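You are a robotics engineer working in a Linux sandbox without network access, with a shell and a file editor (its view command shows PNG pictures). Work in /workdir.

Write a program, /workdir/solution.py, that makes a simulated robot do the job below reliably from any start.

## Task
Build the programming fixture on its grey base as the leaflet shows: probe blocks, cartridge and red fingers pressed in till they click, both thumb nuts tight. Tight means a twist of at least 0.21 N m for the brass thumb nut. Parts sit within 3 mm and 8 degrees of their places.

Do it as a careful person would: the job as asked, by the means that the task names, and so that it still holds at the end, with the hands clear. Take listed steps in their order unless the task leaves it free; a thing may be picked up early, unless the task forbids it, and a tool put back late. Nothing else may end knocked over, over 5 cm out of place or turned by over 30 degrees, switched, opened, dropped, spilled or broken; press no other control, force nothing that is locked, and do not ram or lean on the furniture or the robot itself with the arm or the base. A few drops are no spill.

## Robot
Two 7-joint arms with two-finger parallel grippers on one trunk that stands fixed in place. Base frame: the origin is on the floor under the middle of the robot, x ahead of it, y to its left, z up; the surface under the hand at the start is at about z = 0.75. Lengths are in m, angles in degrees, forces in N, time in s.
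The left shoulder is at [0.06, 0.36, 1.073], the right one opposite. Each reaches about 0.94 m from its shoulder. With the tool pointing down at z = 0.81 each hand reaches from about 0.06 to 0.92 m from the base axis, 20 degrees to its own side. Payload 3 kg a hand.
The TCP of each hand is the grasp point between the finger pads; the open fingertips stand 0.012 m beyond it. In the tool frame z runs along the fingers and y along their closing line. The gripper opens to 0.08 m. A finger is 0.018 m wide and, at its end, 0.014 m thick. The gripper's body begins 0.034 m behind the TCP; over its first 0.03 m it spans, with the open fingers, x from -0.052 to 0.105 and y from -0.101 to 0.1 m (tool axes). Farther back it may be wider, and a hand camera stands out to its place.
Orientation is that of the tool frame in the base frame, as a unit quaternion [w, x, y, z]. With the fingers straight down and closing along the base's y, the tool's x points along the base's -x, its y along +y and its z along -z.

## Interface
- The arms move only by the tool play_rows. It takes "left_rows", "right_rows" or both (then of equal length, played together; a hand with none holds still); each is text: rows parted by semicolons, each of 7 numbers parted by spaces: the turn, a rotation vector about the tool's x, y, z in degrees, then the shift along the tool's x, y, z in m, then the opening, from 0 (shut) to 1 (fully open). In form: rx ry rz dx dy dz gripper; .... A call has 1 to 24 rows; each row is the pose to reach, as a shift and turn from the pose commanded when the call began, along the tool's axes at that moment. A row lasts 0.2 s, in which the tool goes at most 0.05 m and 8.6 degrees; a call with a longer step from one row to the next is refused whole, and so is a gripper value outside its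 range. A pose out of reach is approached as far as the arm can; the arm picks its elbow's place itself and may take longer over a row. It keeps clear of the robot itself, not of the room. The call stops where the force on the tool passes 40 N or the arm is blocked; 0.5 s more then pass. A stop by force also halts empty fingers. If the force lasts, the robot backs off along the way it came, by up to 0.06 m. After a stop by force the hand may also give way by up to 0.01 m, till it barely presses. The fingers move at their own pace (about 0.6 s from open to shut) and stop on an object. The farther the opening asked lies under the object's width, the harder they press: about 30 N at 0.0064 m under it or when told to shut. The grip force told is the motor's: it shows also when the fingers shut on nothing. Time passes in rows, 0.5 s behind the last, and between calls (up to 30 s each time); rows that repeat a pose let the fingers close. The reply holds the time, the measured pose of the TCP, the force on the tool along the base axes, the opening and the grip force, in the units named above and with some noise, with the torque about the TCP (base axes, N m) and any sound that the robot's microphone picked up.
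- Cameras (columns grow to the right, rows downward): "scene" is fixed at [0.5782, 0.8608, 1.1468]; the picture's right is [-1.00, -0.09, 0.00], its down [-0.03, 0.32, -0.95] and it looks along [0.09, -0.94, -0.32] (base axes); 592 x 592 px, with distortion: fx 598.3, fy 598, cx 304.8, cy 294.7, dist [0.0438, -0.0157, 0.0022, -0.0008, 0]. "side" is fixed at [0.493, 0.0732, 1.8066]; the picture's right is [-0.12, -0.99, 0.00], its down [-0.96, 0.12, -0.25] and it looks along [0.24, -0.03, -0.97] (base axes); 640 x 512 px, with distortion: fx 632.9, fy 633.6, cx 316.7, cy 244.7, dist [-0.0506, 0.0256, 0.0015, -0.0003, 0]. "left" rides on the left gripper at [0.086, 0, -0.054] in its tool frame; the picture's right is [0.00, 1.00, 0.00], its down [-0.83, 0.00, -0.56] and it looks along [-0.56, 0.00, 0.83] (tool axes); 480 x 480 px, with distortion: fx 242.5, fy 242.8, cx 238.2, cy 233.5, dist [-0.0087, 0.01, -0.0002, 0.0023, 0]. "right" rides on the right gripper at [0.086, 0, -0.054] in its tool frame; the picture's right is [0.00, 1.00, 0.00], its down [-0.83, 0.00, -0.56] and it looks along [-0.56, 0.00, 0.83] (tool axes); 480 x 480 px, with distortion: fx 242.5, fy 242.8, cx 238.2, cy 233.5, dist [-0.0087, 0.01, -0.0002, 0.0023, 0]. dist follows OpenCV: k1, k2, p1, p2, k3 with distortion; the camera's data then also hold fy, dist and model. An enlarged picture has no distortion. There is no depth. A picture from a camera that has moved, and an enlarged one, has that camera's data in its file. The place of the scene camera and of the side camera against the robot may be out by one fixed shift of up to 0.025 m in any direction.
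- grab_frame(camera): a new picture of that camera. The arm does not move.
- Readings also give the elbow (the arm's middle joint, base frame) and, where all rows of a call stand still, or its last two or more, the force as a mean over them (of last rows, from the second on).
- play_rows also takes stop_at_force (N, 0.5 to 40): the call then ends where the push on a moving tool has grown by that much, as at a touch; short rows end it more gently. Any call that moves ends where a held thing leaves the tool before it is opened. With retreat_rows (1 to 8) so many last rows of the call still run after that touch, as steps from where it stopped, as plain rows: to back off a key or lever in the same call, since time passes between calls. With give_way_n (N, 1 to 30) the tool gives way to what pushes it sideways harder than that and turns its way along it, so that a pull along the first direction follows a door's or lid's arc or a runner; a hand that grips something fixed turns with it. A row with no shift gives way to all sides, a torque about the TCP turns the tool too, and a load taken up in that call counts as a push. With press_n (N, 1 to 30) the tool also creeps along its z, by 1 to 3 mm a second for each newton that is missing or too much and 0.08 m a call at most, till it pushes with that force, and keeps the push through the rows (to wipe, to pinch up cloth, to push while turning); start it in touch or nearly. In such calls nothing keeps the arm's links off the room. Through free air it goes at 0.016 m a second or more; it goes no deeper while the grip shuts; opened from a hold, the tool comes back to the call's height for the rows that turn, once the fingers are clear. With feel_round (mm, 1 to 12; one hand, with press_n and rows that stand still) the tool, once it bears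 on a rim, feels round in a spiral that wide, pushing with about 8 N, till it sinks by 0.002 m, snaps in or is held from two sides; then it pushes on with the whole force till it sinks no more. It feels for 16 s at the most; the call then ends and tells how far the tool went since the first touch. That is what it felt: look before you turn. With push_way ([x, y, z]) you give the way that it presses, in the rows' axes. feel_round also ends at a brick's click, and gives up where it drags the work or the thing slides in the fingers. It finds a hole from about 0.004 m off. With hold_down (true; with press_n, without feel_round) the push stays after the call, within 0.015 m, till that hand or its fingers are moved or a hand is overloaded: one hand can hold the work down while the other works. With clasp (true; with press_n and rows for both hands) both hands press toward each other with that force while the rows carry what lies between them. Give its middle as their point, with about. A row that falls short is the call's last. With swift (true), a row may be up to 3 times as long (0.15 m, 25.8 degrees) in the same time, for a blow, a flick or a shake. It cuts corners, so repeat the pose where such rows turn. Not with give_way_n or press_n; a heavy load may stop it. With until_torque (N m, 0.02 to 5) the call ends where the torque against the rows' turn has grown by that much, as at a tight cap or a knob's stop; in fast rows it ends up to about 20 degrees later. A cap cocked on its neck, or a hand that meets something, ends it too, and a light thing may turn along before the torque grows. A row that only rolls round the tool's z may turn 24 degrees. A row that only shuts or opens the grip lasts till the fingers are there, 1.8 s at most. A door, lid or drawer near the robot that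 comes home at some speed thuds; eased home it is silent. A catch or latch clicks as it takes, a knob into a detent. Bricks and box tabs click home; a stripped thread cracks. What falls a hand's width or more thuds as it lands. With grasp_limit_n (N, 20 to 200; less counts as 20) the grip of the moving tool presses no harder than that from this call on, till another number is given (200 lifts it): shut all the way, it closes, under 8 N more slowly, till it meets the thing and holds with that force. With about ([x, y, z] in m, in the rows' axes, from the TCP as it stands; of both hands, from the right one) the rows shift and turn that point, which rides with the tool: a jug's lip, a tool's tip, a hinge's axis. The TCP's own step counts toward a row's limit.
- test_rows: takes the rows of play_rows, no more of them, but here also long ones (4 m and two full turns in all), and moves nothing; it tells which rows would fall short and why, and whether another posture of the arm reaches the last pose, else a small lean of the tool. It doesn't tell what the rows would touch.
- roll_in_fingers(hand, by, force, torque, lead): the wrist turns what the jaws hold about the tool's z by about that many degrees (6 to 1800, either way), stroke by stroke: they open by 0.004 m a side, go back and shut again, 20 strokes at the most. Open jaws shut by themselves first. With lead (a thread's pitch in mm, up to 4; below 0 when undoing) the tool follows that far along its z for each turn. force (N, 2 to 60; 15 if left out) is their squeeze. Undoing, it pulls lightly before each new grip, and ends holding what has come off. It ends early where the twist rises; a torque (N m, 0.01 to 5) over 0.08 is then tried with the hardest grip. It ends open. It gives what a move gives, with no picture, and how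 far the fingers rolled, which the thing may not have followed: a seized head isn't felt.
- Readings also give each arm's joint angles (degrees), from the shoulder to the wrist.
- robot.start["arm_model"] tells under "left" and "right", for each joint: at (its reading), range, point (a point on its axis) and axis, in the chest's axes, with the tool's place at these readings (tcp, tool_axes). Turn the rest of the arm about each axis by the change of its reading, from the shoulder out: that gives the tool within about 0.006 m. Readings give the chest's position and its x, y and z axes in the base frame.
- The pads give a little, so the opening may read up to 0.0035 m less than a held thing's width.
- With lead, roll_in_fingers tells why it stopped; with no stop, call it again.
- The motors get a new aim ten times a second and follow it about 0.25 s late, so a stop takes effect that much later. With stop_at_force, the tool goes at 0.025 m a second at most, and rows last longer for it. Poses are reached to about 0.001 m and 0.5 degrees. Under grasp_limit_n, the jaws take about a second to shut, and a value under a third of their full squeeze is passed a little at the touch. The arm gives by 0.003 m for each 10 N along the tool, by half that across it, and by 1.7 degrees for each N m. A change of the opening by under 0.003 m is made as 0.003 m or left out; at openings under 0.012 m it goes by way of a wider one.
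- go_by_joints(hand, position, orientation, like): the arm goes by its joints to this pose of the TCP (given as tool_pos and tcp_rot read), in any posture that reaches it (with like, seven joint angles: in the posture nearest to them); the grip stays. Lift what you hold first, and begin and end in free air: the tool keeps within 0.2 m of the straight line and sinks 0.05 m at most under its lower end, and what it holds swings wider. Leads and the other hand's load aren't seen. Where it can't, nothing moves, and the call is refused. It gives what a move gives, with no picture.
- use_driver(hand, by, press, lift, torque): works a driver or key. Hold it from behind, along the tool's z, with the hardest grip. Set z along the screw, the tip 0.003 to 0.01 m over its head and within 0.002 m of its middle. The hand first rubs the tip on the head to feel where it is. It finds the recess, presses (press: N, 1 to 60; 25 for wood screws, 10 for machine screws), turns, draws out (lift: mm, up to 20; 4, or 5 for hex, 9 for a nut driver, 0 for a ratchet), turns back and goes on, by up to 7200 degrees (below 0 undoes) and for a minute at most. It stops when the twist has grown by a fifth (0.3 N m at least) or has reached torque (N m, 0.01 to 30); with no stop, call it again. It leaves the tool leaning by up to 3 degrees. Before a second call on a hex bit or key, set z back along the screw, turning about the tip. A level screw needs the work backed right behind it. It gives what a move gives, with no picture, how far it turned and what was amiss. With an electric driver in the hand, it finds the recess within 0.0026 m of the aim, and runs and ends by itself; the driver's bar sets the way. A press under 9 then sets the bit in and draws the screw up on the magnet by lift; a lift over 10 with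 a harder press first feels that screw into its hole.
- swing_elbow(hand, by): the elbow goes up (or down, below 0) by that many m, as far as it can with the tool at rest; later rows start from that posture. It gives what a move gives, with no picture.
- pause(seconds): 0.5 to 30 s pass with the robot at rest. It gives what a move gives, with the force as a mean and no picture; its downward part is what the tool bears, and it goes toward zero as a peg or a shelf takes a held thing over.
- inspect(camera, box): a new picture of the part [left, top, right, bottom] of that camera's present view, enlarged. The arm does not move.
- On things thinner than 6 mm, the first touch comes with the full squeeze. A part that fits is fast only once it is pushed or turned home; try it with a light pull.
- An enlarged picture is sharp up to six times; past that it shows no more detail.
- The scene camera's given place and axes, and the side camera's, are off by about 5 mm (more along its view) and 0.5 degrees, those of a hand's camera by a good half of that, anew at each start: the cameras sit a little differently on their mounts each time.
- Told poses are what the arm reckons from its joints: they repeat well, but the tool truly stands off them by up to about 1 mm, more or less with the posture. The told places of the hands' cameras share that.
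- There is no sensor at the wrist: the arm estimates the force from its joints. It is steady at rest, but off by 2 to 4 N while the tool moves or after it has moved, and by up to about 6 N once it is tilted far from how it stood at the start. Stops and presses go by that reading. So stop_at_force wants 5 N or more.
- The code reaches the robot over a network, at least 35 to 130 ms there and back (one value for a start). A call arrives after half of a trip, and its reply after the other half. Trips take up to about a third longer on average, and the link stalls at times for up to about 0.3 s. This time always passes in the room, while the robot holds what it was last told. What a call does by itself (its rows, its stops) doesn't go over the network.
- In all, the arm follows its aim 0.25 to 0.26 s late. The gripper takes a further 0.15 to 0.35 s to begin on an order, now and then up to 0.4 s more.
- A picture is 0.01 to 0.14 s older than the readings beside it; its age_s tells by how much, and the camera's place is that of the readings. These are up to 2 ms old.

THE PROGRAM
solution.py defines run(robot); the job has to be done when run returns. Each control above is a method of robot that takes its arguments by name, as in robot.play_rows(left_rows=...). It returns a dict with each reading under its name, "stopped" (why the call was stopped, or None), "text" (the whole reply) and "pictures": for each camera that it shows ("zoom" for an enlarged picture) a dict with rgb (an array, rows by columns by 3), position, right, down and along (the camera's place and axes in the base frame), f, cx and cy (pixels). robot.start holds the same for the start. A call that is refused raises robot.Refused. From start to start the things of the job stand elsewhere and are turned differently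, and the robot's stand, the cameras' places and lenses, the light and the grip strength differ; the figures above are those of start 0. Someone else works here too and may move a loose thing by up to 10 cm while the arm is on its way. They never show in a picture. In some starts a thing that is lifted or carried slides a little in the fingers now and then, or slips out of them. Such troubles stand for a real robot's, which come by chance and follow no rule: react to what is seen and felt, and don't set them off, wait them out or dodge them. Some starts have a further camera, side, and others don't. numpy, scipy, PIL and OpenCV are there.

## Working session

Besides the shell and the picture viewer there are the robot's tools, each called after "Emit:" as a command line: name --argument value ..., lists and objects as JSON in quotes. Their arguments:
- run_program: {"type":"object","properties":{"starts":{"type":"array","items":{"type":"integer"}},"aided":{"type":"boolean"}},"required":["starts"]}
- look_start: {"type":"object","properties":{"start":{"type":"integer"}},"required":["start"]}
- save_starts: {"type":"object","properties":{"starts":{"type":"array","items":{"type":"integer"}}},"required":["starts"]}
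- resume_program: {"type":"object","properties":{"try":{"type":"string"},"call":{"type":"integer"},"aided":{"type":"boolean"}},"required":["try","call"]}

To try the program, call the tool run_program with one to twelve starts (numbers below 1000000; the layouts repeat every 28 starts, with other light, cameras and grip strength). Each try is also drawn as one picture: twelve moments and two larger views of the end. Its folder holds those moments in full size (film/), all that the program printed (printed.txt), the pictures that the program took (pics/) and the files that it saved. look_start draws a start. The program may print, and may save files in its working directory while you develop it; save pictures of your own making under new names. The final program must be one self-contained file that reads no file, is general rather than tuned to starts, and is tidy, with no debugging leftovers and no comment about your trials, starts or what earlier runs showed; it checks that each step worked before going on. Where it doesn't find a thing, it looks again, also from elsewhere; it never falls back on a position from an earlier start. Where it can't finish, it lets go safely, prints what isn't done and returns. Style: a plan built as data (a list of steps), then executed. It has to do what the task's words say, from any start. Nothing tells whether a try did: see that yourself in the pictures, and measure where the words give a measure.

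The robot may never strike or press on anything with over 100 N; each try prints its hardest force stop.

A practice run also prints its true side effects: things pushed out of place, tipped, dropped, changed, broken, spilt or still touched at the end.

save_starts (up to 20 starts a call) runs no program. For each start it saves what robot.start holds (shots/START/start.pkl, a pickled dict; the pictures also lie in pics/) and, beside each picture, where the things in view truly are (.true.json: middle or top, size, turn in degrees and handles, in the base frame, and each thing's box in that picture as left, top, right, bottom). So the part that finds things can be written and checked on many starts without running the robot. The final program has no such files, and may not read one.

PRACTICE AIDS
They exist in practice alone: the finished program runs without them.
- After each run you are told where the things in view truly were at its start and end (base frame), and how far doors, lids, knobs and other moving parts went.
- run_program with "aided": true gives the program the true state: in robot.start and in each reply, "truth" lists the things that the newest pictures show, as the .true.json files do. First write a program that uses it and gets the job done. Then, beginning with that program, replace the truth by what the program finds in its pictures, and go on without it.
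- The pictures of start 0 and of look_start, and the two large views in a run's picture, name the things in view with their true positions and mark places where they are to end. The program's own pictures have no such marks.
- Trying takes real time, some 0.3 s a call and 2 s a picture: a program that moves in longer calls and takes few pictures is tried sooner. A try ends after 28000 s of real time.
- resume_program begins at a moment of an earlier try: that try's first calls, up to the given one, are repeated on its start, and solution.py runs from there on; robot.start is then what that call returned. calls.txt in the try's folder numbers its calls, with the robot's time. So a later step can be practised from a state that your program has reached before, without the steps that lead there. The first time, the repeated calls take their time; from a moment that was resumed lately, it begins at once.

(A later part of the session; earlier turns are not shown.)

Emit:
run_program --starts '[94,95,96,97,98,99,100,101,102,103]' --aided true

```text
start 94: the program ran to its end; ended at 1731 s after 1541 calls; force stops 0; side effects: none; picture: runs/050_start94/film.png
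truly, at the start (base frame, m): cream nest plate middle [0.675, 0.304, 0.769], turned -78.0 degrees; orange pressure bar middle [0.778, 0.326, 0.77], turned -78.0 degrees; short white sleeve middle [0.85, 0.421, 0.761], turned -78.0 degrees; long black sleeve middle [0.861, 0.37, 0.766], turned -78.0 degrees; short white sleeve middle [0.872, 0.32, 0.761], turned -78.0 degrees; long black sleeve middle [0.883, 0.269, 0.766], turned -78.0 degrees; steel locating pin middle [0.799, -0.201, 0.782], turned -87.0 degrees; steel locating pin middle [0.801, -0.241, 0.782], turned -87.0 degrees; steel locating pin middle [0.803, -0.281, 0.782], turned -87.0 degrees; steel locating pin middle [0.805, -0.321, 0.782], turned -87.0 degrees; brown probe block middle [0.654, -0.087, 0.762], turned -50.0 degrees; red pressure finger middle [0.807, -0.361, 0.773], turned -87.0 degrees; brass thumb nut middle [0.622, -0.173, 0.757], turned -85.0 degrees; brown probe block middle [0.713, -0.298, 0.762], turned -108.0 degrees; red pressure finger middle [0.808, -0.401, 0.773], turned -87.0 degrees; brass thumb nut middle [0.617, -0.313, 0.757], turned -61.0 degrees
truly, at the end (base frame, m): cream nest plate middle [0.77, 0.04, 0.797], turned -90.0 degrees; orange pressure bar middle [0.769, 0.04, 0.828], turned -90.0 degrees; short white sleeve middle [0.77, 0.122, 0.787], turned -108.0 degrees; long black sleeve middle [0.77, 0.122, 0.812], turned -107.0 degrees; short white sleeve middle [0.77, -0.042, 0.787], turned -108.0 degrees; long black sleeve middle [0.77, -0.042, 0.812], turned -99.0 degrees; steel locating pin middle [0.79, -0.001, 0.802], turned -129.0 degrees; steel locating pin middle [0.79, 0.063, 0.802], turned -80.0 degrees; steel locating pin middle [0.75,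 0.081, 0.802], turned -87.0 degrees; steel locating pin middle [0.75, 0.018, 0.802], turned -82.0 degrees; brown probe block middle [0.77, 0.072, 0.792], turned -90.0 degrees; red pressure finger middle [0.77, 0.072, 0.825], turned -18.0 degrees; brass thumb nut middle [0.77, 0.122, 0.839], turned -68.0 degrees; brown probe block middle [0.77, 0.008, 0.792], turned -90.0 degrees; red pressure finger middle [0.769, 0.008, 0.825], turned -51.0 degrees; brass thumb nut middle [0.77, -0.042, 0.839], turned -65.0 degrees
[492] DROP locating pin [759.  14. 885.]
[1417] DROP red finger [ 806. -400.  809.]
[1484] DROP red finger [ 807. -402.  816.]
real 2065

start 95: the program ran to its end; ended at 1654 s after 1365 calls; force stops 0; side effects: none; picture: runs/050_start95/film.png
truly, at the start (base frame, m): cream nest plate middle [0.673, 0.399, 0.769], turned -105.0 degrees; orange pressure bar middle [0.774, 0.372, 0.77], turned -105.0 degrees; short white sleeve middle [0.882, 0.423, 0.761], turned -105.0 degrees; long black sleeve middle [0.868, 0.373, 0.766], turned -105.0 degrees; short white sleeve middle [0.854, 0.323, 0.761], turned -105.0 degrees; long black sleeve middle [0.841, 0.273, 0.766], turned -105.0 degrees; steel locating pin middle [0.795, -0.207, 0.782], turned -90.0 degrees; steel locating pin middle [0.795, -0.247, 0.782], turned -90.0 degrees; steel locating pin middle [0.795, -0.287, 0.782], turned -90.0 degrees; steel locating pin middle [0.795, -0.327, 0.782], turned -90.0 degrees; brown probe block middle [0.713, -0.118, 0.762], turned -88.0 degrees; red pressure finger middle [0.795, -0.367, 0.773], turned -90.0 degrees; brass thumb nut middle [0.623, -0.167, 0.757], turned -82.0 degrees; brown probe block middle [0.675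, -0.27, 0.762], turned -73.0 degrees; red pressure finger middle [0.795, -0.407, 0.773], turned -90.0 degrees; brass thumb nut middle [0.562, -0.165, 0.757], turned -121.0 degrees
truly, at the end (base frame, m): cream nest plate middle [0.771, 0.039, 0.797], turned 90.0 degrees; orange pressure bar middle [0.77, 0.04, 0.828], turned 90.0 degrees; short white sleeve middle [0.77, -0.042, 0.787], turned -131.0 degrees; long black sleeve middle [0.769, -0.042, 0.812], turned -139.0 degrees; short white sleeve middle [0.77, 0.122, 0.787], turned -132.0 degrees; long black sleeve middle [0.77, 0.122, 0.812], turned -109.0 degrees; steel locating pin middle [0.751, 0.081, 0.802], turned -105.0 degrees; steel locating pin middle [0.751, 0.016, 0.802], turned -113.0 degrees; steel locating pin middle [0.791, -0.002, 0.802], turned -142.0 degrees; brown probe block middle [0.77, 0.008, 0.792], turned -89.0 degrees; red pressure finger middle [0.77, 0.072, 0.825], turned 147.0 degrees; brass thumb nut middle [0.77, -0.042, 0.839], turned -87.0 degrees; brown probe block middle [0.77, 0.072, 0.792], turned -90.0 degrees; red pressure finger middle [0.77, 0.008, 0.825], turned -23.0 degrees; brass thumb nut middle [0.77, 0.122, 0.839], turned -92.0 degrees; green firmware cartridge middle [0.818, 0.04, 0.795], turned -90.0 degrees
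[151] DROP probe block [ 659. -133.  828.]
[1060] DROP red finger [ 795. -368.  808.]
[1133] DROP red finger [ 781. -131.  912.]
real 1915

start 96: the program ran to its end; ended at 1876 s after 1400 calls; force stops 1, the hardest at 40 N; side effects: none; picture: runs/050_start96/film.png
truly, at the start (base frame, m): cream nest plate middle [0.642, 0.371, 0.769], turned -94.0 degrees; orange pressure bar middle [0.747, 0.364, 0.77], turned -94.0 degrees; short white sleeve middle [0.842, 0.437, 0.761], turned -94.0 degrees; long black sleeve middle [0.839, 0.385, 0.766], turned -94.0 degrees; short white sleeve middle [0.836, 0.333, 0.761], turned -94.0 degrees; long black sleeve middle [0.832, 0.281, 0.766], turned -94.0 degrees; steel locating pin middle [0.825, -0.179, 0.782], turned -86.0 degrees; steel locating pin middle [0.828, -0.219, 0.782], turned -86.0 degrees; steel locating pin middle [0.83, -0.259, 0.782], turned -86.0 degrees; steel locating pin middle [0.833, -0.298, 0.782], turned -86.0 degrees; brown probe block middle [0.725, -0.147, 0.762], turned -75.0 degrees; red pressure finger middle [0.836, -0.338, 0.773], turned -86.0 degrees; brass thumb nut middle [0.677, -0.141, 0.757], turned -84.0 degrees; brown probe block middle [0.747, -0.287, 0.762], turned -94.0 degrees; red pressure finger middle [0.839, -0.378, 0.773], turned -86.0 degrees; brass thumb nut middle [0.588, -0.137, 0.757], turned -114.0 degrees
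truly, at the end (base frame, m): cream nest plate middle [0.77, 0.039, 0.797], turned 90.0 degrees; orange pressure bar middle [0.77, 0.04, 0.828], turned 90.0 degrees; short white sleeve middle [0.77, -0.042, 0.787], turned -128.0 degrees; long black sleeve middle [0.77, -0.043, 0.812], turned -125.0 degrees; short white sleeve middle [0.77, 0.122, 0.787], turned -123.0 degrees; long black sleeve middle [0.77, 0.122, 0.812], turned -84.0 degrees; steel locating pin middle [0.79, -0.002, 0.802], turned -146.0 degrees; steel locating pin middle [0.751, 0.016, 0.802], turned -100.0 degrees; steel locating pin middle [0.751, 0.08, 0.802], turned -85.0 degrees; steel locating pin middle [0.79, 0.062, 0.802], turned -70.0 degrees; brown probe block middle [0.77, 0.008, 0.792], turned 90.0 degrees; red pressure finger middle [0.77, 0.008, 0.825], turned -29.0 degrees; brass thumb nut middle [0.77, -0.042, 0.839], turned -92.0 degrees; brown probe block middle [0.77, 0.072, 0.792], turned -90.0 degrees; red pressure finger middle [0.77, 0.072, 0.825], turned -154.0 degrees; brass thumb nut middle [0.77, 0.122, 0.839], turned -99.0 degrees
[138] the probe block is no longer where it was
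[164] DROP probe block [ 748. -287.  780.]
[463] the nest plate has turned too far in the fingers
[1073] DROP red finger [ 839. -378.  880.]
[1142] DROP red finger [ 836. -378.  810.]
[1169] the right arm stopped: stopped in row 11 (right hand): the held thing left the tool; the commanded pose is now the measured one
[1186] the fingers met something on their way to the red finger
[1220] the right arm stopped: stopped in row 8 (right hand): the held thing left the tool; the commanded pose is now the measured one
[1271] the red finger has turned too far in the fingers
real 2031

start 97: the program ran to its end; ended at 2451 s after 2163 calls; force stops 0; side effects: none; picture: runs/050_start97/film.png
truly, at the start (base frame, m): cream nest plate middle [0.636, 0.371, 0.769], turned -88.0 degrees; orange pressure bar middle [0.741, 0.374, 0.77], turned -88.0 degrees; short white sleeve middle [0.829, 0.455, 0.761], turned -88.0 degrees; long black sleeve middle [0.83, 0.403, 0.766], turned -88.0 degrees; short white sleeve middle [0.832, 0.351, 0.761], turned -88.0 degrees; long black sleeve middle [0.833, 0.299, 0.766], turned -88.0 degrees; steel locating pin middle [0.871, -0.137, 0.782], turned -106.0 degrees; steel locating pin middle [0.859, -0.176, 0.782], turned -106.0 degrees; steel locating pin middle [0.848, -0.214, 0.782], turned -106.0 degrees; steel locating pin middle [0.837, -0.252, 0.782], turned -106.0 degrees; brown probe block middle [0.667, -0.1, 0.762], turned -98.0 degrees; red pressure finger middle [0.825, -0.291, 0.773], turned -106.0 degrees; brass thumb nut middle [0.643, -0.222, 0.757], turned -114.0 degrees; brown probe block middle [0.62, -0.161, 0.762], turned -117.0 degrees; red pressure finger middle [0.814, -0.329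, 0.773], turned -106.0 degrees; brass thumb nut middle [0.676, -0.281, 0.757], turned -103.0 degrees
truly, at the end (base frame, m): cream nest plate middle [0.769, 0.04, 0.797], turned -90.0 degrees; orange pressure bar middle [0.77, 0.039, 0.828], turned -90.0 degrees; short white sleeve middle [0.77, -0.042, 0.787], turned -130.0 degrees; long black sleeve middle [0.77, 0.122, 0.812], turned -108.0 degrees; short white sleeve middle [0.77, 0.122, 0.787], turned -97.0 degrees; long black sleeve middle [0.77, -0.042, 0.812], turned -120.0 degrees; steel locating pin middle [0.749, 0.017, 0.802], turned -127.0 degrees; steel locating pin middle [0.789, -0.002, 0.802], turned -148.0 degrees; steel locating pin middle [0.789, 0.063, 0.802], turned -83.0 degrees; steel locating pin middle [0.75, 0.081, 0.802], turned -94.0 degrees; brown probe block middle [0.77, 0.072, 0.792], turned -90.0 degrees; red pressure finger middle [0.846, -0.3, 0.758], turned 124.0 degrees; brass thumb nut middle [0.77, -0.042, 0.839], turned -130.0 degrees; brown probe block middle [0.77, 0.008, 0.792], turned -90.0 degrees; red pressure finger middle [0.77, 0.071, 0.825], turned -89.0 degrees; brass thumb nut middle [0.77, 0.122, 0.839], turned -76.0 degrees
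[244] DROP cartridge [639.  40. 786.]
[248] the cartridge is stuck
[972] the right arm stopped: stopped in row 6 (right hand): the held thing left the tool; the commanded pose is now the measured one
[1104] DROP red finger [ 823. -292.  902.]
[1170] DROP red finger [ 825. -291.  825.]
[1349] the red finger is no longer where it was
[1396] the red finger is no longer where it was
[2155] no red finger is to be found
[2163] not done: red finger at (32, 0, -17) mm on the pressure bar
real 2633

start 98: the program ran to its end; ended at 1572 s after 1224 calls; force stops 0; side effects: none; picture: runs/050_start98/film.png
truly, at the start (base frame, m): cream nest plate middle [0.663, 0.266, 0.769], turned -65.0 degrees; orange pressure bar middle [0.759, 0.311, 0.77], turned -65.0 degrees; short white sleeve middle [0.807, 0.419, 0.761], turned -65.0 degrees; long black sleeve middle [0.829, 0.372, 0.766], turned -65.0 degrees; short white sleeve middle [0.851, 0.325, 0.761], turned -65.0 degrees; long black sleeve middle [0.873, 0.278, 0.766], turned -65.0 degrees; steel locating pin middle [0.807, -0.187, 0.782], turned -83.0 degrees; steel locating pin middle [0.812, -0.227, 0.782], turned -83.0 degrees; steel locating pin middle [0.817, -0.267, 0.782], turned -83.0 degrees; steel locating pin middle [0.822, -0.306, 0.782], turned -83.0 degrees; brown probe block middle [0.733, -0.191, 0.762], turned -65.0 degrees; red pressure finger middle [0.827, -0.346, 0.773], turned -83.0 degrees; brass thumb nut middle [0.672, -0.204, 0.757], turned -109.0 degrees; brown probe block middle [0.717, -0.272, 0.762], turned -119.0 degrees; red pressure finger middle [0.832, -0.386, 0.773], turned -83.0 degrees; brass thumb nut middle [0.624, -0.177, 0.757], turned -89.0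 degrees
truly, at the end (base frame, m): cream nest plate middle [0.77, 0.039, 0.797], turned -90.0 degrees; orange pressure bar middle [0.77, 0.04, 0.828], turned -90.0 degrees; short white sleeve middle [0.771, 0.122, 0.787], turned -82.0 degrees; long black sleeve middle [0.77, 0.122, 0.812], turned -89.0 degrees; short white sleeve middle [0.77, -0.042, 0.787], turned -82.0 degrees; long black sleeve middle [0.77, -0.042, 0.812], turned -90.0 degrees; steel locating pin middle [0.75, 0.081, 0.802], turned -70.0 degrees; steel locating pin middle [0.75, 0.016, 0.802], turned -110.0 degrees; steel locating pin middle [0.79, -0.001, 0.802], turned -134.0 degrees; steel locating pin middle [0.79, 0.063, 0.802], turned -53.0 degrees; brown probe block middle [0.77, 0.072, 0.792], turned -90.0 degrees; red pressure finger middle [0.77, 0.072, 0.825], turned -49.0 degrees; brass thumb nut middle [0.77, -0.042, 0.839], turned -107.0 degrees; brown probe block middle [0.77, 0.008, 0.792], turned -90.0 degrees; red pressure finger middle [0.77, 0.008, 0.825], turned -23.0 degrees; brass thumb nut middle [0.77, 0.122, 0.839], turned -67.0 degrees
[219] DROP probe block [ 728. -211.  881.]
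[446] the left arm stopped: stopped in row 5 (left hand): the held thing left the tool; the commanded pose is now the measured one
[465] the fingers met something on their way to the nest plate
[1096] DROP red finger [ 830. -384.  883.]
[1165] DROP red finger [ 830. -385.  900.]
real 1843

start 99: the program ran to its end; ended at 3553 s after 3746 calls; force stops 1, the hardest at 40 N; side effects: none; picture: runs/050_start99/film.png
truly, at the start (base frame, m): cream nest plate middle [0.639, 0.336, 0.769], turned -87.0 degrees; orange pressure bar middle [0.744, 0.342, 0.77], turned -87.0 degrees; short white sleeve middle [0.829, 0.424, 0.761], turned -87.0 degrees; long black sleeve middle [0.832, 0.372, 0.766], turned -87.0 degrees; short white sleeve middle [0.835, 0.321, 0.761], turned -87.0 degrees; long black sleeve middle [0.838, 0.269, 0.766], turned -87.0 degrees; steel locating pin middle [0.885, -0.185, 0.782], turned -115.0 degrees; steel locating pin middle [0.868, -0.222, 0.782], turned -115.0 degrees; steel locating pin middle [0.851, -0.258, 0.782], turned -115.0 degrees; steel locating pin middle [0.833, -0.294, 0.782], turned -115.0 degrees; brown probe block middle [0.66, -0.067, 0.762], turned -80.0 degrees; red pressure finger middle [0.816, -0.33, 0.773], turned -115.0 degrees; brass thumb nut middle [0.687, -0.166, 0.757], turned -88.0 degrees; brown probe block middle [0.678, -0.219, 0.762], turned -125.0 degrees; red pressure finger middle [0.799, -0.366, 0.773], turned -115.0 degrees; brass thumb nut middle [0.623, -0.22, 0.757], turned -84.0 degrees
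truly, at the end (base frame, m): cream nest plate middle [0.769, 0.041, 0.797], turned -90.0 degrees; orange pressure bar middle [0.77, 0.04, 0.828], turned -90.0 degrees; short white sleeve middle [0.77, -0.042, 0.787], turned -133.0 degrees; long black sleeve middle [0.77, 0.122, 0.812], turned -101.0 degrees; short white sleeve middle [0.77, 0.122, 0.787], turned -106.0 degrees; long black sleeve middle [0.77, -0.042, 0.812], turned -107.0 degrees; steel locating pin middle [0.883, -0.023, 0.755], turned -84.0 degrees; steel locating pin middle [0.789, 0.064, 0.802], turned 10.0 degrees; steel locating pin middle [0.818, 0.073, 0.785], turned -178.0 degrees; steel locating pin middle [0.749, 0.081, 0.802], turned -105.0 degrees; brown probe block middle [0.77, 0.072, 0.792], turned -90.0 degrees; red pressure finger middle [0.77, 0.008, 0.825], turned -21.0 degrees; brass thumb nut middle [0.77, 0.122, 0.839], turned -64.0 degrees; brown probe block middle [0.77, 0.008, 0.792], turned -90.0 degrees; red pressure finger middle [0.77, 0.072, 0.825], turned -95.0 degrees; brass thumb nut middle [0.77, -0.042, 0.839], turned -83.0 degrees
[440] DROP locating pin [814. -33. 875.]
[1674] the fingers missed the locating pin
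[1675] the right arm stopped: stopped in row 4 (right hand): the force on the tool passed its limit at 40 N (the readings are from after the stop); the commanded pose is now the measured one
[1713] no hand can get at the locating pin
[1716] a locating pin has left its hole
[1717] a locating pin has left its hole
[2254] the locating pin is no longer where it was
[2730] the locating pin is no longer where it was
[2990] no hand can get at the locating pin
[3625] DROP red finger [ 813. -331.  824.]
[3690] DROP red finger [ 815. -331.  808.]
[3746] not done: locating pin at (41, 20, -2) mm on the nest plate
[3746] not done: locating pin at (23, -20, -2) mm on the nest plate
real 4846

start 100: the program ran to its end; ended at 1575 s after 1319 calls; force stops 0; side effects: none; picture: runs/050_start100/film.png
truly, at the start (base frame, m): cream nest plate middle [0.616, 0.315, 0.769], turned -84.0 degrees; orange pressure bar middle [0.72, 0.327, 0.77], turned -84.0 degrees; short white sleeve middle [0.801, 0.414, 0.761], turned -84.0 degrees; long black sleeve middle [0.807, 0.363, 0.766], turned -84.0 degrees; short white sleeve middle [0.813, 0.311, 0.761], turned -84.0 degrees; long black sleeve middle [0.818, 0.259, 0.766], turned -84.0 degrees; steel locating pin middle [0.841, -0.145, 0.782], turned -83.0 degrees; steel locating pin middle [0.846, -0.185, 0.782], turned -83.0 degrees; steel locating pin middle [0.851, -0.225, 0.782], turned -83.0 degrees; steel locating pin middle [0.856, -0.264, 0.782], turned -83.0 degrees; brown probe block middle [0.637, -0.06, 0.762], turned -122.0 degrees; red pressure finger middle [0.861, -0.304, 0.773], turned -83.0 degrees; brass thumb nut middle [0.588, -0.209, 0.757], turned -66.0 degrees; brown probe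 block middle [0.688, -0.203, 0.762], turned -73.0 degrees; red pressure finger middle [0.866, -0.344, 0.773], turned -83.0 degrees; brass thumb nut middle [0.576, -0.27, 0.757], turned -67.0 degrees
truly, at the end (base frame, m): cream nest plate middle [0.77, 0.04, 0.797], turned -90.0 degrees; orange pressure bar middle [0.77, 0.04, 0.828], turned -90.0 degrees; short white sleeve middle [0.77, 0.121, 0.787], turned -103.0 degrees; long black sleeve middle [0.77, 0.122, 0.812], turned -97.0 degrees; short white sleeve middle [0.77, -0.042, 0.787], turned -130.0 degrees; long black sleeve middle [0.77, -0.042, 0.812], turned -94.0 degrees; steel locating pin middle [0.75, 0.017, 0.802], turned 66.0 degrees; steel locating pin middle [0.79, -0.001, 0.802], turned -124.0 degrees; steel locating pin middle [0.79, 0.063, 0.802], turned -73.0 degrees; steel locating pin middle [0.75, 0.082, 0.802], turned -87.0 degrees; brown probe block middle [0.77, 0.072, 0.792], turned -90.0 degrees; red pressure finger middle [0.77, 0.072, 0.825], turned -42.0 degrees; brass thumb nut middle [0.77, 0.122, 0.839], turned -41.0 degrees; brown probe block middle [0.77, 0.008, 0.792], turned 90.0 degrees; red pressure finger middle [0.769, 0.008, 0.825], turned -115.0 degrees; brass thumb nut middle [0.77, -0.042, 0.839], turned -50.0 degrees
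[598] DROP locating pin [749.  18. 873.]
[1158] DROP red finger [ 834. -216.  907.]
[1226] DROP red finger [ 841. -205.  810.]
real 1774

start 101: the program ran to its end; ended at 2921 s after 3228 calls; force stops 0; side effects: none; picture: runs/050_start101/film.png
truly, at the start (base frame, m): cream nest plate middle [0.652, 0.286, 0.769], turned -61.0 degrees; orange pressure bar middle [0.744, 0.337, 0.77], turned -61.0 degrees; short white sleeve middle [0.785, 0.448, 0.761], turned -61.0 degrees; long black sleeve middle [0.81, 0.403, 0.766], turned -61.0 degrees; short white sleeve middle [0.835, 0.357, 0.761], turned -61.0 degrees; long black sleeve middle [0.86, 0.312, 0.766], turned -61.0 degrees; steel locating pin middle [0.814, -0.173, 0.782], turned -95.0 degrees; steel locating pin middle [0.811, -0.213, 0.782], turned -95.0 degrees; steel locating pin middle [0.807, -0.253, 0.782], turned -95.0 degrees; steel locating pin middle [0.804, -0.293, 0.782], turned -95.0 degrees; brown probe block middle [0.648, -0.087, 0.762], turned -97.0 degrees; red pressure finger middle [0.801, -0.332, 0.773], turned -95.0 degrees; brass thumb nut middle [0.593, -0.205, 0.757], turned -54.0 degrees; brown probe block middle [0.673, -0.175, 0.762], turned -88.0 degrees; red pressure finger middle [0.797, -0.372, 0.773], turned -95.0 degrees; brass thumb nut middle [0.66, -0.319, 0.757], turned -100.0 degrees
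truly, at the end (base frame, m): cream nest plate middle [0.769, 0.04, 0.797], turned -90.0 degrees; orange pressure bar middle [0.77, 0.04, 0.828], turned -90.0 degrees; short white sleeve middle [0.769, -0.042, 0.787], turned -98.0 degrees; long black sleeve middle [0.77, 0.122, 0.812], turned -81.0 degrees; short white sleeve middle [0.77, 0.122, 0.787], turned -87.0 degrees; long black sleeve middle [0.77, -0.042, 0.812], turned -92.0 degrees; steel locating pin middle [0.789, -0.001, 0.802], turned 134.0 degrees; steel locating pin middle [0.789, 0.063, 0.802], turned -88.0 degrees; steel locating pin middle [0.785, -0.17, 0.755], turned 82.0 degrees; steel locating pin middle [0.749, 0.081, 0.802], turned -120.0 degrees; brown probe block middle [0.77, 0.072, 0.792], turned -90.0 degrees; red pressure finger middle [0.77, 0.008, 0.825], turned -118.0 degrees; brass thumb nut middle [0.77, 0.122, 0.839], turned -29.0 degrees; brown probe block middle [0.77, 0.008, 0.792], turned -91.0 degrees; red pressure finger middle [0.77, 0.072, 0.825], turned -6.0 degrees; brass thumb nut middle [0.77, -0.042, 0.839], turned -76.0 degrees
[485] DROP locating pin [ 806. -252.  810.]
[502] the locating pin is no longer where it was
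[612] the locating pin is no longer where it was
[735] the fingers missed the locating pin
[1025] the right arm stopped: out of reach
[1031] the right arm stopped: out of reach
[1382] the fingers missed the locating pin
[1531] no hand can get at the locating pin
[2627] no hand can get at the locating pin
[2991] the red finger is no longer where it was
[3003] the red finger is no longer where it was
[3029] DROP red finger [ 811. -367.  902.]
[3098] DROP red finger [ 789. -159.  913.]
[3228] not done: locating pin at (23, -20, -2) mm on the nest plate
real 3746

start 102: the program ran to its end; ended at 1513 s after 1163 calls; force stops 0; side effects: none; picture: runs/050_start102/film.png
truly, at the start (base frame, m): cream nest plate middle [0.626, 0.291, 0.769], turned -84.0 degrees; orange pressure bar middle [0.73, 0.301, 0.77], turned -84.0 degrees; short white sleeve middle [0.812, 0.388, 0.761], turned -84.0 degrees; long black sleeve middle [0.817, 0.336, 0.766], turned -84.0 degrees; short white sleeve middle [0.823, 0.284, 0.761], turned -84.0 degrees; long black sleeve middle [0.828, 0.232, 0.766], turned -84.0 degrees; steel locating pin middle [0.842, -0.208, 0.782], turned -92.0 degrees; steel locating pin middle [0.841, -0.248, 0.782], turned -92.0 degrees; steel locating pin middle [0.839, -0.288, 0.782], turned -92.0 degrees; steel locating pin middle [0.837, -0.328, 0.782], turned -92.0 degrees; brown probe block middle [0.677, -0.131, 0.762], turned -60.0 degrees; red pressure finger middle [0.836, -0.368, 0.773], turned -92.0 degrees; brass thumb nut middle [0.626, -0.218, 0.757], turned -122.0 degrees; brown probe block middle [0.749, -0.252, 0.762], turned -97.0 degrees; red pressure finger middle [0.834, -0.408, 0.773], turned -92.0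 degrees; brass thumb nut middle [0.666, -0.321, 0.757], turned -119.0 degrees
truly, at the end (base frame, m): cream nest plate middle [0.771, 0.041, 0.797], turned -90.0 degrees; orange pressure bar middle [0.77, 0.039, 0.828], turned -90.0 degrees; short white sleeve middle [0.77, 0.122, 0.787], turned -103.0 degrees; long black sleeve middle [0.77, 0.122, 0.812], turned -85.0 degrees; short white sleeve middle [0.77, -0.042, 0.787], turned -91.0 degrees; long black sleeve middle [0.77, -0.042, 0.812], turned -127.0 degrees; steel locating pin middle [0.79, 0.064, 0.802], turned -70.0 degrees; steel locating pin middle [0.791, 0.0, 0.802], turned -148.0 degrees; steel locating pin middle [0.751, 0.017, 0.802], turned -112.0 degrees; steel locating pin middle [0.751, 0.082, 0.802], turned -102.0 degrees; brown probe block middle [0.77, 0.072, 0.792], turned -90.0 degrees; red pressure finger middle [0.77, 0.007, 0.825], turned -92.0 degrees; brass thumb nut middle [0.77, -0.042, 0.839], turned -128.0 degrees; brown probe block middle [0.77, 0.008, 0.792], turned -90.0 degrees; red pressure finger middle [0.77, 0.071, 0.825], turned -8.0 degrees; brass thumb nut middle [0.77, 0.122, 0.839], turned -82.0 degrees
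[202] the cartridge is no longer where it was
[800] DROP thumb nut [640.  40. 828.]
[1049] DROP red finger [ 835. -369.  828.]
[1107] DROP red finger [ 833. -367.  813.]
real 1690

start 103: the program ran to its end; ended at 1614 s after 1285 calls; force stops 0; side effects: none; picture: runs/050_start103/film.png
truly, at the start (base frame, m): cream nest plate middle [0.665, 0.371, 0.769], turned -103.0 degrees; orange pressure bar middle [0.768, 0.347, 0.77], turned -103.0 degrees; short white sleeve middle [0.873, 0.403, 0.761], turned -103.0 degrees; long black sleeve middle [0.861, 0.352, 0.766], turned -103.0 degrees; short white sleeve middle [0.849, 0.302, 0.761], turned -103.0 degrees; long black sleeve middle [0.837, 0.251, 0.766], turned -103.0 degrees; steel locating pin middle [0.809, -0.192, 0.782], turned -93.0 degrees; steel locating pin middle [0.807, -0.232, 0.782], turned -93.0 degrees; steel locating pin middle [0.806, -0.272, 0.782], turned -93.0 degrees; steel locating pin middle [0.804, -0.312, 0.782], turned -93.0 degrees; brown probe block middle [0.66, -0.172, 0.762], turned -75.0 degrees; red pressure finger middle [0.802, -0.352, 0.773], turned -93.0 degrees; brass thumb nut middle [0.571, -0.194, 0.757], turned -69.0 degrees; brown probe block middle [0.725, -0.142, 0.762], turned -81.0 degrees; red pressure finger middle [0.8, -0.392, 0.773], turned -93.0 degrees; brass thumb nut middle [0.617, -0.3, 0.757], turned -116.0 degrees
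truly, at the end (base frame, m): cream nest plate middle [0.77, 0.04, 0.797], turned 90.0 degrees; orange pressure bar middle [0.77, 0.04, 0.828], turned 90.0 degrees; short white sleeve middle [0.77, -0.042, 0.787], turned -135.0 degrees; long black sleeve middle [0.77, -0.042, 0.812], turned -131.0 degrees; short white sleeve middle [0.77, 0.122, 0.787], turned -122.0 degrees; long black sleeve middle [0.77, 0.122, 0.812], turned -112.0 degrees; steel locating pin middle [0.75, 0.081, 0.802], turned -105.0 degrees; steel locating pin middle [0.751, 0.017, 0.802], turned -113.0 degrees; steel locating pin middle [0.791, -0.001, 0.802], turned -89.0 degrees; steel locating pin middle [0.79, 0.063, 0.802], turned -74.0 degrees; brown probe block middle [0.77, 0.072, 0.792], turned -90.0 degrees; red pressure finger middle [0.77, 0.072, 0.825], turned 175.0 degrees; brass thumb nut middle [0.77, 0.122, 0.839], turned -41.0 degrees; brown probe block middle [0.77, 0.008, 0.792], turned -90.0 degrees; red pressure finger middle [0.77, 0.008, 0.825], turned -79.0 degrees; brass thumb nut middle [0.77, -0.042, 0.839], turned -104.0 degrees
[192] DROP probe block [770.   8. 831.]
[1074] DROP red finger [ 781. -123.  912.]
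[1151] DROP red finger [776. -97. 856.]
real 1880
```

```bash
cd /workdir && cp -r src dev/src_050
cat dev/ver.sh; cat dev/cj.sh; echo; awk -F'[][]' '$2>=485 && $2<=1540' runs/050_start101/log.txt | grep -v -E " call | identify | lies_level | check_load | aim " | cut -c1-210 | sed -E 's/ +/ /g; s/ d \[[^]]*\] \[[^]]*\]//' | grep -v "verify.*q=0.[0-4]" | head -90
```

```text
#!/bin/bash
# ver.sh RUN A B: second verify fits, routes and messages
awk -v a=$2 -v b=$3 '{c=substr($1,2)+0} c>=a&&c<=b' /workdir/runs/$1/log.txt | grep -E "verify|route|=== step|^\[[0-9]+\] [a-zA-Z]" | awk '/verify/{n++; if(n%2) next} {print}' | sed -e 's/  */ /g' -e 's/\[ /[/g' -e 's/ \]/]/g' -e 's/ d \[[^]]*\] \[[^]]*\]//' -e 's/ yaw [-0-9.]* tilt/ tilt/' -e 's/ verify [a-z]* [a-z]* 2//' -e 's/q=0\./q/' -e 's/\.[0-9]*\([], ]\)/\1/g' | cut -c1-${W:-140}
#!/bin/bash
# cj.sh RUN A B [pat]: calls with joints
awk -v a=$2 -v b=$3 '{c=substr($1,2)+0} c>=a&&c<=b' /workdir/runs/$1/log.txt | grep -E "call " | sed -e 's/  */ /g' -e 's/\[ /[/g' -e 's/ \]/]/g' -e "s/'stop_at_force'/sf/" -e 's/call play //' -e 's/ t [0-9.]* / /' -e "s/'stops so far[^']*'//" -e 's/\.[0-9]*\([], ]\)/\1/g' -e 's/ o 0 / g/' | cut -c1-${W:-190} | grep -E "${4:-.}"

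[485] DROP locating pin [ 806. -252. 810.]
[485] the locating pin slipped out of the fingers
[497] fit#171 verify locating pin 2 q=0.94 [ 820.52 -287.02 782.72] yaw -89.78 tilt 0.4 true-err [ 0.52 -0.02 0.72] tilt 0
[498] fit#172 <genexpr> locating pin 2 q=0.93 [ 820.53 -287.02 782.73] yaw -90.67 tilt 0.4 true-err [ 0.53 -0.02 0.73] tilt 0
[498] fit#173 <genexpr> locating pin 2 q=0.58 [ 820.53 -287. 785.08] yaw 89.71 tilt 179.4 true-err [ 0.53 -0. 3.08] tilt 0
[498] route [ 813.88 -172.76 782.69] right tilt 0 final True goal [789.69 -0.9 792.69] 0 cost 3.3 width 0.009000000000000001 lean 24 yaw 10 -> -40 slack 21 at [ 0.49 -2.8 24.52]
[502] fit#174 measure locating pin 1 q=0.42 [ 811.52 -176.11 782.69] yaw -89.05 tilt 0.0 true-err [-17.48 -8.11 0.69] tilt 0
[502] the locating pin is no longer where it was
[513] fit#188 verify locating pin 2 q=0.90 [ 829.63 -167.04 782.89] yaw -88.06 tilt 0.3 true-err [0.63 0.96 0.89] tilt 0
[514] fit#189 <genexpr> locating pin 2 q=0.90 [ 829.64 -167.09 782.84] yaw -89.47 tilt 0.3 true-err [0.64 0.91 0.84] tilt 0
[514] fit#190 <genexpr> locating pin 2 q=0.56 [ 829.69 -167.21 785.43] yaw 93.68 tilt 178.2 true-err [0.69 0.79 3.43] tilt 0
[514] route [ 829.68 -167.07 782.84] right tilt 0 final True goal [789.69 -0.9 792.69] 0 cost 3.3 width 0.009000000000000001 lean 24 yaw 11 -> -40 slack 21 at [ 0.49 -2.8 24.52]
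[518] fit#191 measure locating pin 1 q=0.90 [ 829.79 -167.35 782.84] yaw -89.43 tilt 0.0 true-err [0.79 0.65 0.84] tilt 0
[521] fit#192 measure locating pin 1 q=0.95 [ 828.82 -167.64 782.84] yaw -84.32 tilt 0.0 true-err [-0.18 0.36 0.84] tilt 0
[521] fit#193 measure locating pin 2 q=0.79 [ 830.75 -167.22 782.21] yaw -84.67 tilt 0.0 true-err [1.75 0.78 0.21] tilt 0
[524] fit#194 measure locating pin 1 q=0.90 [ 828.12 -167.86 782.84] yaw -85.54 tilt 0.0 true-err [-0.88 0.14 0.84] tilt 0
[524] fit#195 measure locating pin 2 q=0.93 [ 829.5 -167.51 782.56] yaw -85.40 tilt 0.0 true-err [0.5 0.49 0.56] tilt 0
[528] fit#196 measure locating pin 1 q=0.99 [ 829.33 -167.1 782.56] yaw -85.66 tilt 0.0 true-err [0.33 0.9 0.56] tilt 0
[556] fit#216 sits locating pin 1 q=0.87 [789.6 -0.43 802.71] yaw -139.75 tilt 0.0 true-err [-0.4 0.57 0.71] tilt 0
[560] fit#217 sits locating pin 1 q=0.87 [789.6 63.55 802.67] yaw -80.01 tilt 0.0 true-err [-0.4 0.55 0.67] tilt 0
[561] fit#218 sits locating pin 1 q=0.81 [789.64 -0.53 802.67] yaw -139.77 tilt 0.0 true-err [-0.36 0.47 0.67] tilt 0
[561] === step 8 locating pin clock 633.0 real 680
[561] route [ 820.53 -287.1 782.73] right tilt 0 final True goal [749.14 81.08 792.69] 0 cost 2.2 width 0.009000000000000001 lean 12 yaw 19 -> 10 slack 25 at [ 0.5 -1.37 23.7 ]
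[566] fit#219 measure locating pin 1 q=0.90 [ 820.39 -286.95 782.73] yaw -91.87 tilt 0.0 true-err [0.39 0.05 0.73] tilt 0
[569] fit#220 measure locating pin 1 q=0.85 [ 820.79 -286.9 782.73] yaw -94.30 tilt 0.0 true-err [0.79 0.1 0.73] tilt 0
[569] fit#221 measure locating pin 2 q=0.90 [ 819.75 -287.18 783.31] yaw -94.44 tilt 0.0 true-err [-0.25 -0.18 1.31] tilt 0
[572] fit#222 measure locating pin 1 q=0.95 [ 819.06 -287.29 783.31] yaw -95.28 tilt 0.0 true-err [-0.94 -0.29 1.31] tilt 0
[572] fit#223 measure locating pin 3 q=0.85 [ 820.33 -286.95 782.79] yaw -95.23 tilt 0.0 true-err [0.33 0.05 0.79] tilt 0
[575] fit#224 measure locating pin 1 q=0.99 [ 820.61 -287.14 782.79] yaw -95.49 tilt 0.0 true-err [0.61 0.86 0.79] tilt 1
[601] fit#244 sits locating pin 1 q=0.92 [749.33 81.46 802.69] yaw -99.96 tilt 0.0 true-err [0.33 0.46 0.69] tilt 0
[605] fit#245 sits locating pin 1 q=0.87 [789.28 63.97 802.67] yaw -80.01 tilt 0.0 true-err [0.28 0.97 0.67] tilt 0
[606] fit#246 sits locating pin 1 q=0.87 [749.37 81.78 802.68] yaw -99.96 tilt 0.0 true-err [0.37 0.78 0.68] tilt 0
[607] fit#247 sits locating pin 1 q=0.82 [789.44 -0.16 802.69] yaw -139.77 tilt 0.0 true-err [0.44 0.84 0.69] tilt 0
[607] === step 9 locating pin clock 678.0 real 729
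[607] route [ 804.18 -292.29 782.69] right tilt 0 final True goal [748.65 17.39 792.69] 0 cost 0.5 width 0.009000000000000001 lean 4 yaw 10 -> -10 slack 31 at [ 0.08 -0.48 22.83]
[612] fit#248 measure locating pin 1 q=0.24 [ 807.88 -289.11 782.69] yaw -90.43 tilt 0.0 true-err [-84.12 -32.11 22.69] tilt 180
[612] the locating pin is no longer where it was
[650] fit#306 verify locating pin 2 q=0.89 [ 892.06 -256.85 760.58] yaw 0.98 tilt 179.5 true-err [0.06 0.15 0.58] tilt 180
[651] fit#307 <genexpr> locating pin 2 q=0.88 [ 892.08 -256.84 760.58] yaw 1.48 tilt 179.5 true-err [0.08 0.16 0.58] tilt 180
[651] fit#308 <genexpr> locating pin 2 q=0.55 [ 892.07 -256.23 754.67] yaw -179.11 tilt 2.6 true-err [ 0.07 0.77 -5.33] tilt 180
[651] route [ 892.08 -256.84 760.58] right tilt 180 final False goal [ 600.11 -159.56 770.69] 180 cost 75.8 width 0.009057719491851485 lean -18 yaw 179 -> -55 slack 200 at [ 0.93 -0.04 4.94]
[655] fit#309 measure locating pin 1 q=0.79 [ 891.95 -256.76 760.58] yaw 1.29 tilt 179.5 true-err [-0.05 0.24 0.58] tilt 180
[658] fit#310 measure locating pin 1 q=0.89 [ 891.95 -256.76 760.58] yaw 1.02 tilt 179.5 true-err [-0.05 0.24 0.58] tilt 180
[658] fit#311 measure locating pin 2 q=0.87 [ 891.97 -256.76 760.62] yaw 0.70 tilt 179.5 true-err [-0.03 0.24 0.62] tilt 180
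[661] fit#312 measure locating pin 1 q=0.89 [ 891.86 -256.85 760.62] yaw 2.42 tilt 179.5 true-err [-0.14 0.15 0.62] tilt 180
[661] fit#313 measure locating pin 3 q=0.91 [ 892.22 -256.81 761.05] yaw 5.18 tilt 179.5 true-err [0.22 0.19 1.05] tilt 180
[666] fit#314 measure locating pin 1 q=0.91 [ 891.42 -257.25 761.05] yaw 6.87 tilt 179.5 true-err [0.42 0.75 1.05] tilt 180
[721] fit#353 verify locating pin 2 q=0.85 [ 600.46 -159.51 760.42] yaw 1.44 tilt 179.1 true-err [0.46 0.49 0.42] tilt 180
[722] fit#354 <genexpr> locating pin 2 q=0.86 [ 600.45 -159.52 760.43] yaw 2.25 tilt 179.1 true-err [0.45 0.48 0.43] tilt 180
[722] fit#355 <genexpr> locating pin 2 q=0.58 [ 600.51 -159.6 756.17] yaw -179.51 tilt 2.1 true-err [ 0.51 0.4 -3.83] tilt 180
[722] route [ 600.45 -159.52 760.43] right tilt 179 final False goal [705.09 20.45 785.18] 90 cost 37.0 width 0.0089746602075047 lean 42 yaw 117 -> 0 slack 133 at [ 4.67 10.35 4.44]
[726] fit#356 measure locating pin 1 q=0.96 [ 600.17 -158.98 760.43] yaw 2.32 tilt 179.1 true-err [0.17 1.02 0.43] tilt 180
[729] fit#357 measure locating pin 1 q=0.97 [ 600.26 -159.18 760.43] yaw 0.99 tilt 179.1 true-err [0.26 0.82 0.43] tilt 180
[729] fit#358 measure locating pin 2 q=0.92 [ 600.24 -159.22 761.3 ] yaw -0.38 tilt 179.1 true-err [0.24 0.78 1.3 ] tilt 180
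[732] fit#359 measure locating pin 1 q=0.91 [ 600. -159.47 761.3 ] yaw -0.99 tilt 179.1 true-err [-0. 0.53 1.3 ] tilt 180
[732] fit#360 measure locating pin 3 q=0.68 [ 600.24 -159.23 761.5 ] yaw -1.66 tilt 179.1 true-err [0.24 0.77 1.5 ] tilt 180
[735] the fingers missed the locating pin
[771] fit#393 verify locating pin 2 q=0.70 [ 593.34 -203.86 759.05] yaw 0.14 tilt 3.0 true-err [-15.66 -24.86 4.05] tilt 90
[772] fit#394 <genexpr> locating pin 2 q=0.64 [ 593.51 -203.6 759.06] yaw 0.11 tilt 5.0 true-err [-15.49 -24.6 4.06] tilt 90
[772] fit#395 <genexpr> locating pin 2 q=0.39 [ 594.29 -202.7 759.21] yaw -179.81 tilt 174.9 true-err [-14.71 -23.7 4.21] tilt 90
[775] fit#396 verify locating pin 2 q=0.58 [ 608.81 -178.66 753.73] yaw 117.84 tilt 102.8 true-err [-0.19 0.34 -1.27] tilt 90
[776] fit#397 <genexpr> locating pin 2 q=0.63 [ 609.06 -178.6 754.01] yaw 115.40 tilt 101.2 true-err [ 0.06 0.4 -0.99] tilt 90
[776] fit#398 <genexpr> locating pin 2 q=0.35 [ 610.06 -180.14 752.23] yaw -61.68 tilt 76.9 true-err [ 1.06 -1.14 -2.77] tilt 90
[776] route [ 609.06 -178.6 754.01] left tilt 101 final False goal [ 590.71 -162.98 755.19] 90 cost 35.5 width 0.010782962117192423 lean -12 yaw -80 -> -175 slack 65 at [-9.95 -0.29 13.11]
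[782] fit#399 measure locating pin 1 q=0.60 [ 609.49 -180.22 754.01] yaw 117.00 tilt 101.2 true-err [ 0.49 -1.22 -0.99] tilt 90
[785] fit#400 measure locating pin 1 q=0.62 [ 609.97 -181.02 754.01] yaw 117.01 tilt 101.2 true-err [ 0.97 -2.02 -0.99] tilt 90
[785] fit#401 measure locating pin 2 q=0.63 [ 609.31 -178.95 755.69] yaw 118.38 tilt 101.2 true-err [0.31 0.05 0.69] tilt 90
[788] fit#402 measure locating pin 1 q=0.51 [ 609.67 -179.49 755.69] yaw 117.92 tilt 101.2 true-err [ 0.67 -0.49 0.69] tilt 90
[788] fit#403 measure locating pin 3 q=0.52 [ 609.41 -179.23 755.28] yaw 117.47 tilt 101.2 true-err [ 0.41 -0.23 0.28] tilt 90
[792] fit#404 measure locating pin 1 q=0.50 [ 610.77 -180.08 755.69] yaw 116.93 tilt 101.2 true-err [ 2.77 -1.08 0.69] tilt 90
[849] fit#446 verify locating pin 2 q=0.80 [ 601.52 -157.34 754.77] yaw 6.66 tilt 89.4 true-err [0.52 0.66 0.77] tilt 90
[850] fit#447 <genexpr> locating pin 2 q=0.79 [ 601.51 -157.34 754.78] yaw 6.51 tilt 89.5 true-err [0.51 0.66 0.78] tilt 90
[850] fit#448 <genexpr> locating pin 2 q=0.47 [ 602.1 -156.98 752. ] yaw -170.45 tilt 91.8 true-err [ 1.1 1.02 -2. ] tilt 90
[850] route [ 601.51 -157.34 754.78] right tilt 89 final False goal [ 808.33 -252.26 772.58] 0 cost 3.8 width 0.008973838061167735 lean 42 yaw 6 -> 0 slack 147 at [-11.04 0.84 20.34]
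[855] fit#449 measure locating pin 1 q=0.88 [ 601.37 -157.12 754.78] yaw 6.95 tilt 89.5 true-err [0.37 0.88 0.78] tilt 90
[858] fit#450 measure locating pin 1 q=0.94 [ 601.42 -157.32 754.78] yaw 6.76 tilt 89.5 true-err [0.42 0.68 0.78] tilt 90
[858] fit#451 measure locating pin 2 q=0.86 [ 601.33 -157.32 755.39] yaw 6.75 tilt 89.5 true-err [0.33 0.68 1.39] tilt 90
[861] fit#452 measure locating pin 1 q=0.94 [ 601.66 -157.12 755.39] yaw 6.62 tilt 89.5 true-err [0.66 0.88 1.39] tilt 90
[861] fit#453 measure locating pin 3 q=0.78 [ 601.58 -157.12 755.9 ] yaw 6.60 tilt 89.5 true-err [0.58 0.88 1.9 ] tilt 90
[864] fit#454 measure locating pin 1 q=0.94 [ 601.64 -157.04 755.39] yaw 7.03 tilt 89.5 true-err [0.64 0.96 1.39] tilt 90
[1004] route [ 808.33 -252.26 782.58] right tilt 0 final True goal [748.65 17.39 792.69] 0 cost 0.5 width 0.009000000000000001 lean 4 yaw 4 -> -10 slack 31 at [-0.49 0. 22.83]
[1008] fit#486 measure locating pin 1 q=0.72 [ 815.36 -253.18 782.58] yaw 3.88 tilt 0.0 true-err [ 2.36 0.82 -2.42] tilt 90
[1011] fit#487 measure locating pin 1 q=0.64 [ 813.87 -253.37 782.58] yaw 4.63 tilt 0.0 true-err [ 0.87 0.63 -2.42] tilt 90
[1011] fit#488 measure locating pin 2 q=0.60 [ 819.59 -252.92 778.56] yaw 5.33 tilt 0.0 true-err [ 6.59 1.08 -6.44] tilt 90
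[1014] fit#489 measure locating pin 1 q=0.50 [ 811.65 -253.52 782.58] yaw 5.43 tilt 0.0 true-err [-1.35 0.48 -2.42] tilt 90
[1014] fit#490 measure locating pin 2 q=0.39 [ 818.24 -253.14 778.87] yaw 6.42 tilt 0.0 true-err [ 5.24 0.86 -6.13] tilt 90
[1018] fit#491 measure locating pin 1 q=0.64 [ 811.52 -253.14 782.58] yaw 6.02 tilt 0.0 true-err [-1.48 0.86 -1.42] tilt 90
[1025] the right arm stopped: out of reach
[1031] the right arm stopped: out of reach
[1068] fit#564 verify locating pin 2 q=0.83 [748.36 17.09 790.31] yaw 0.02 tilt 9.4 true-err [-40.64 18.09 -11.69] tilt 0
```

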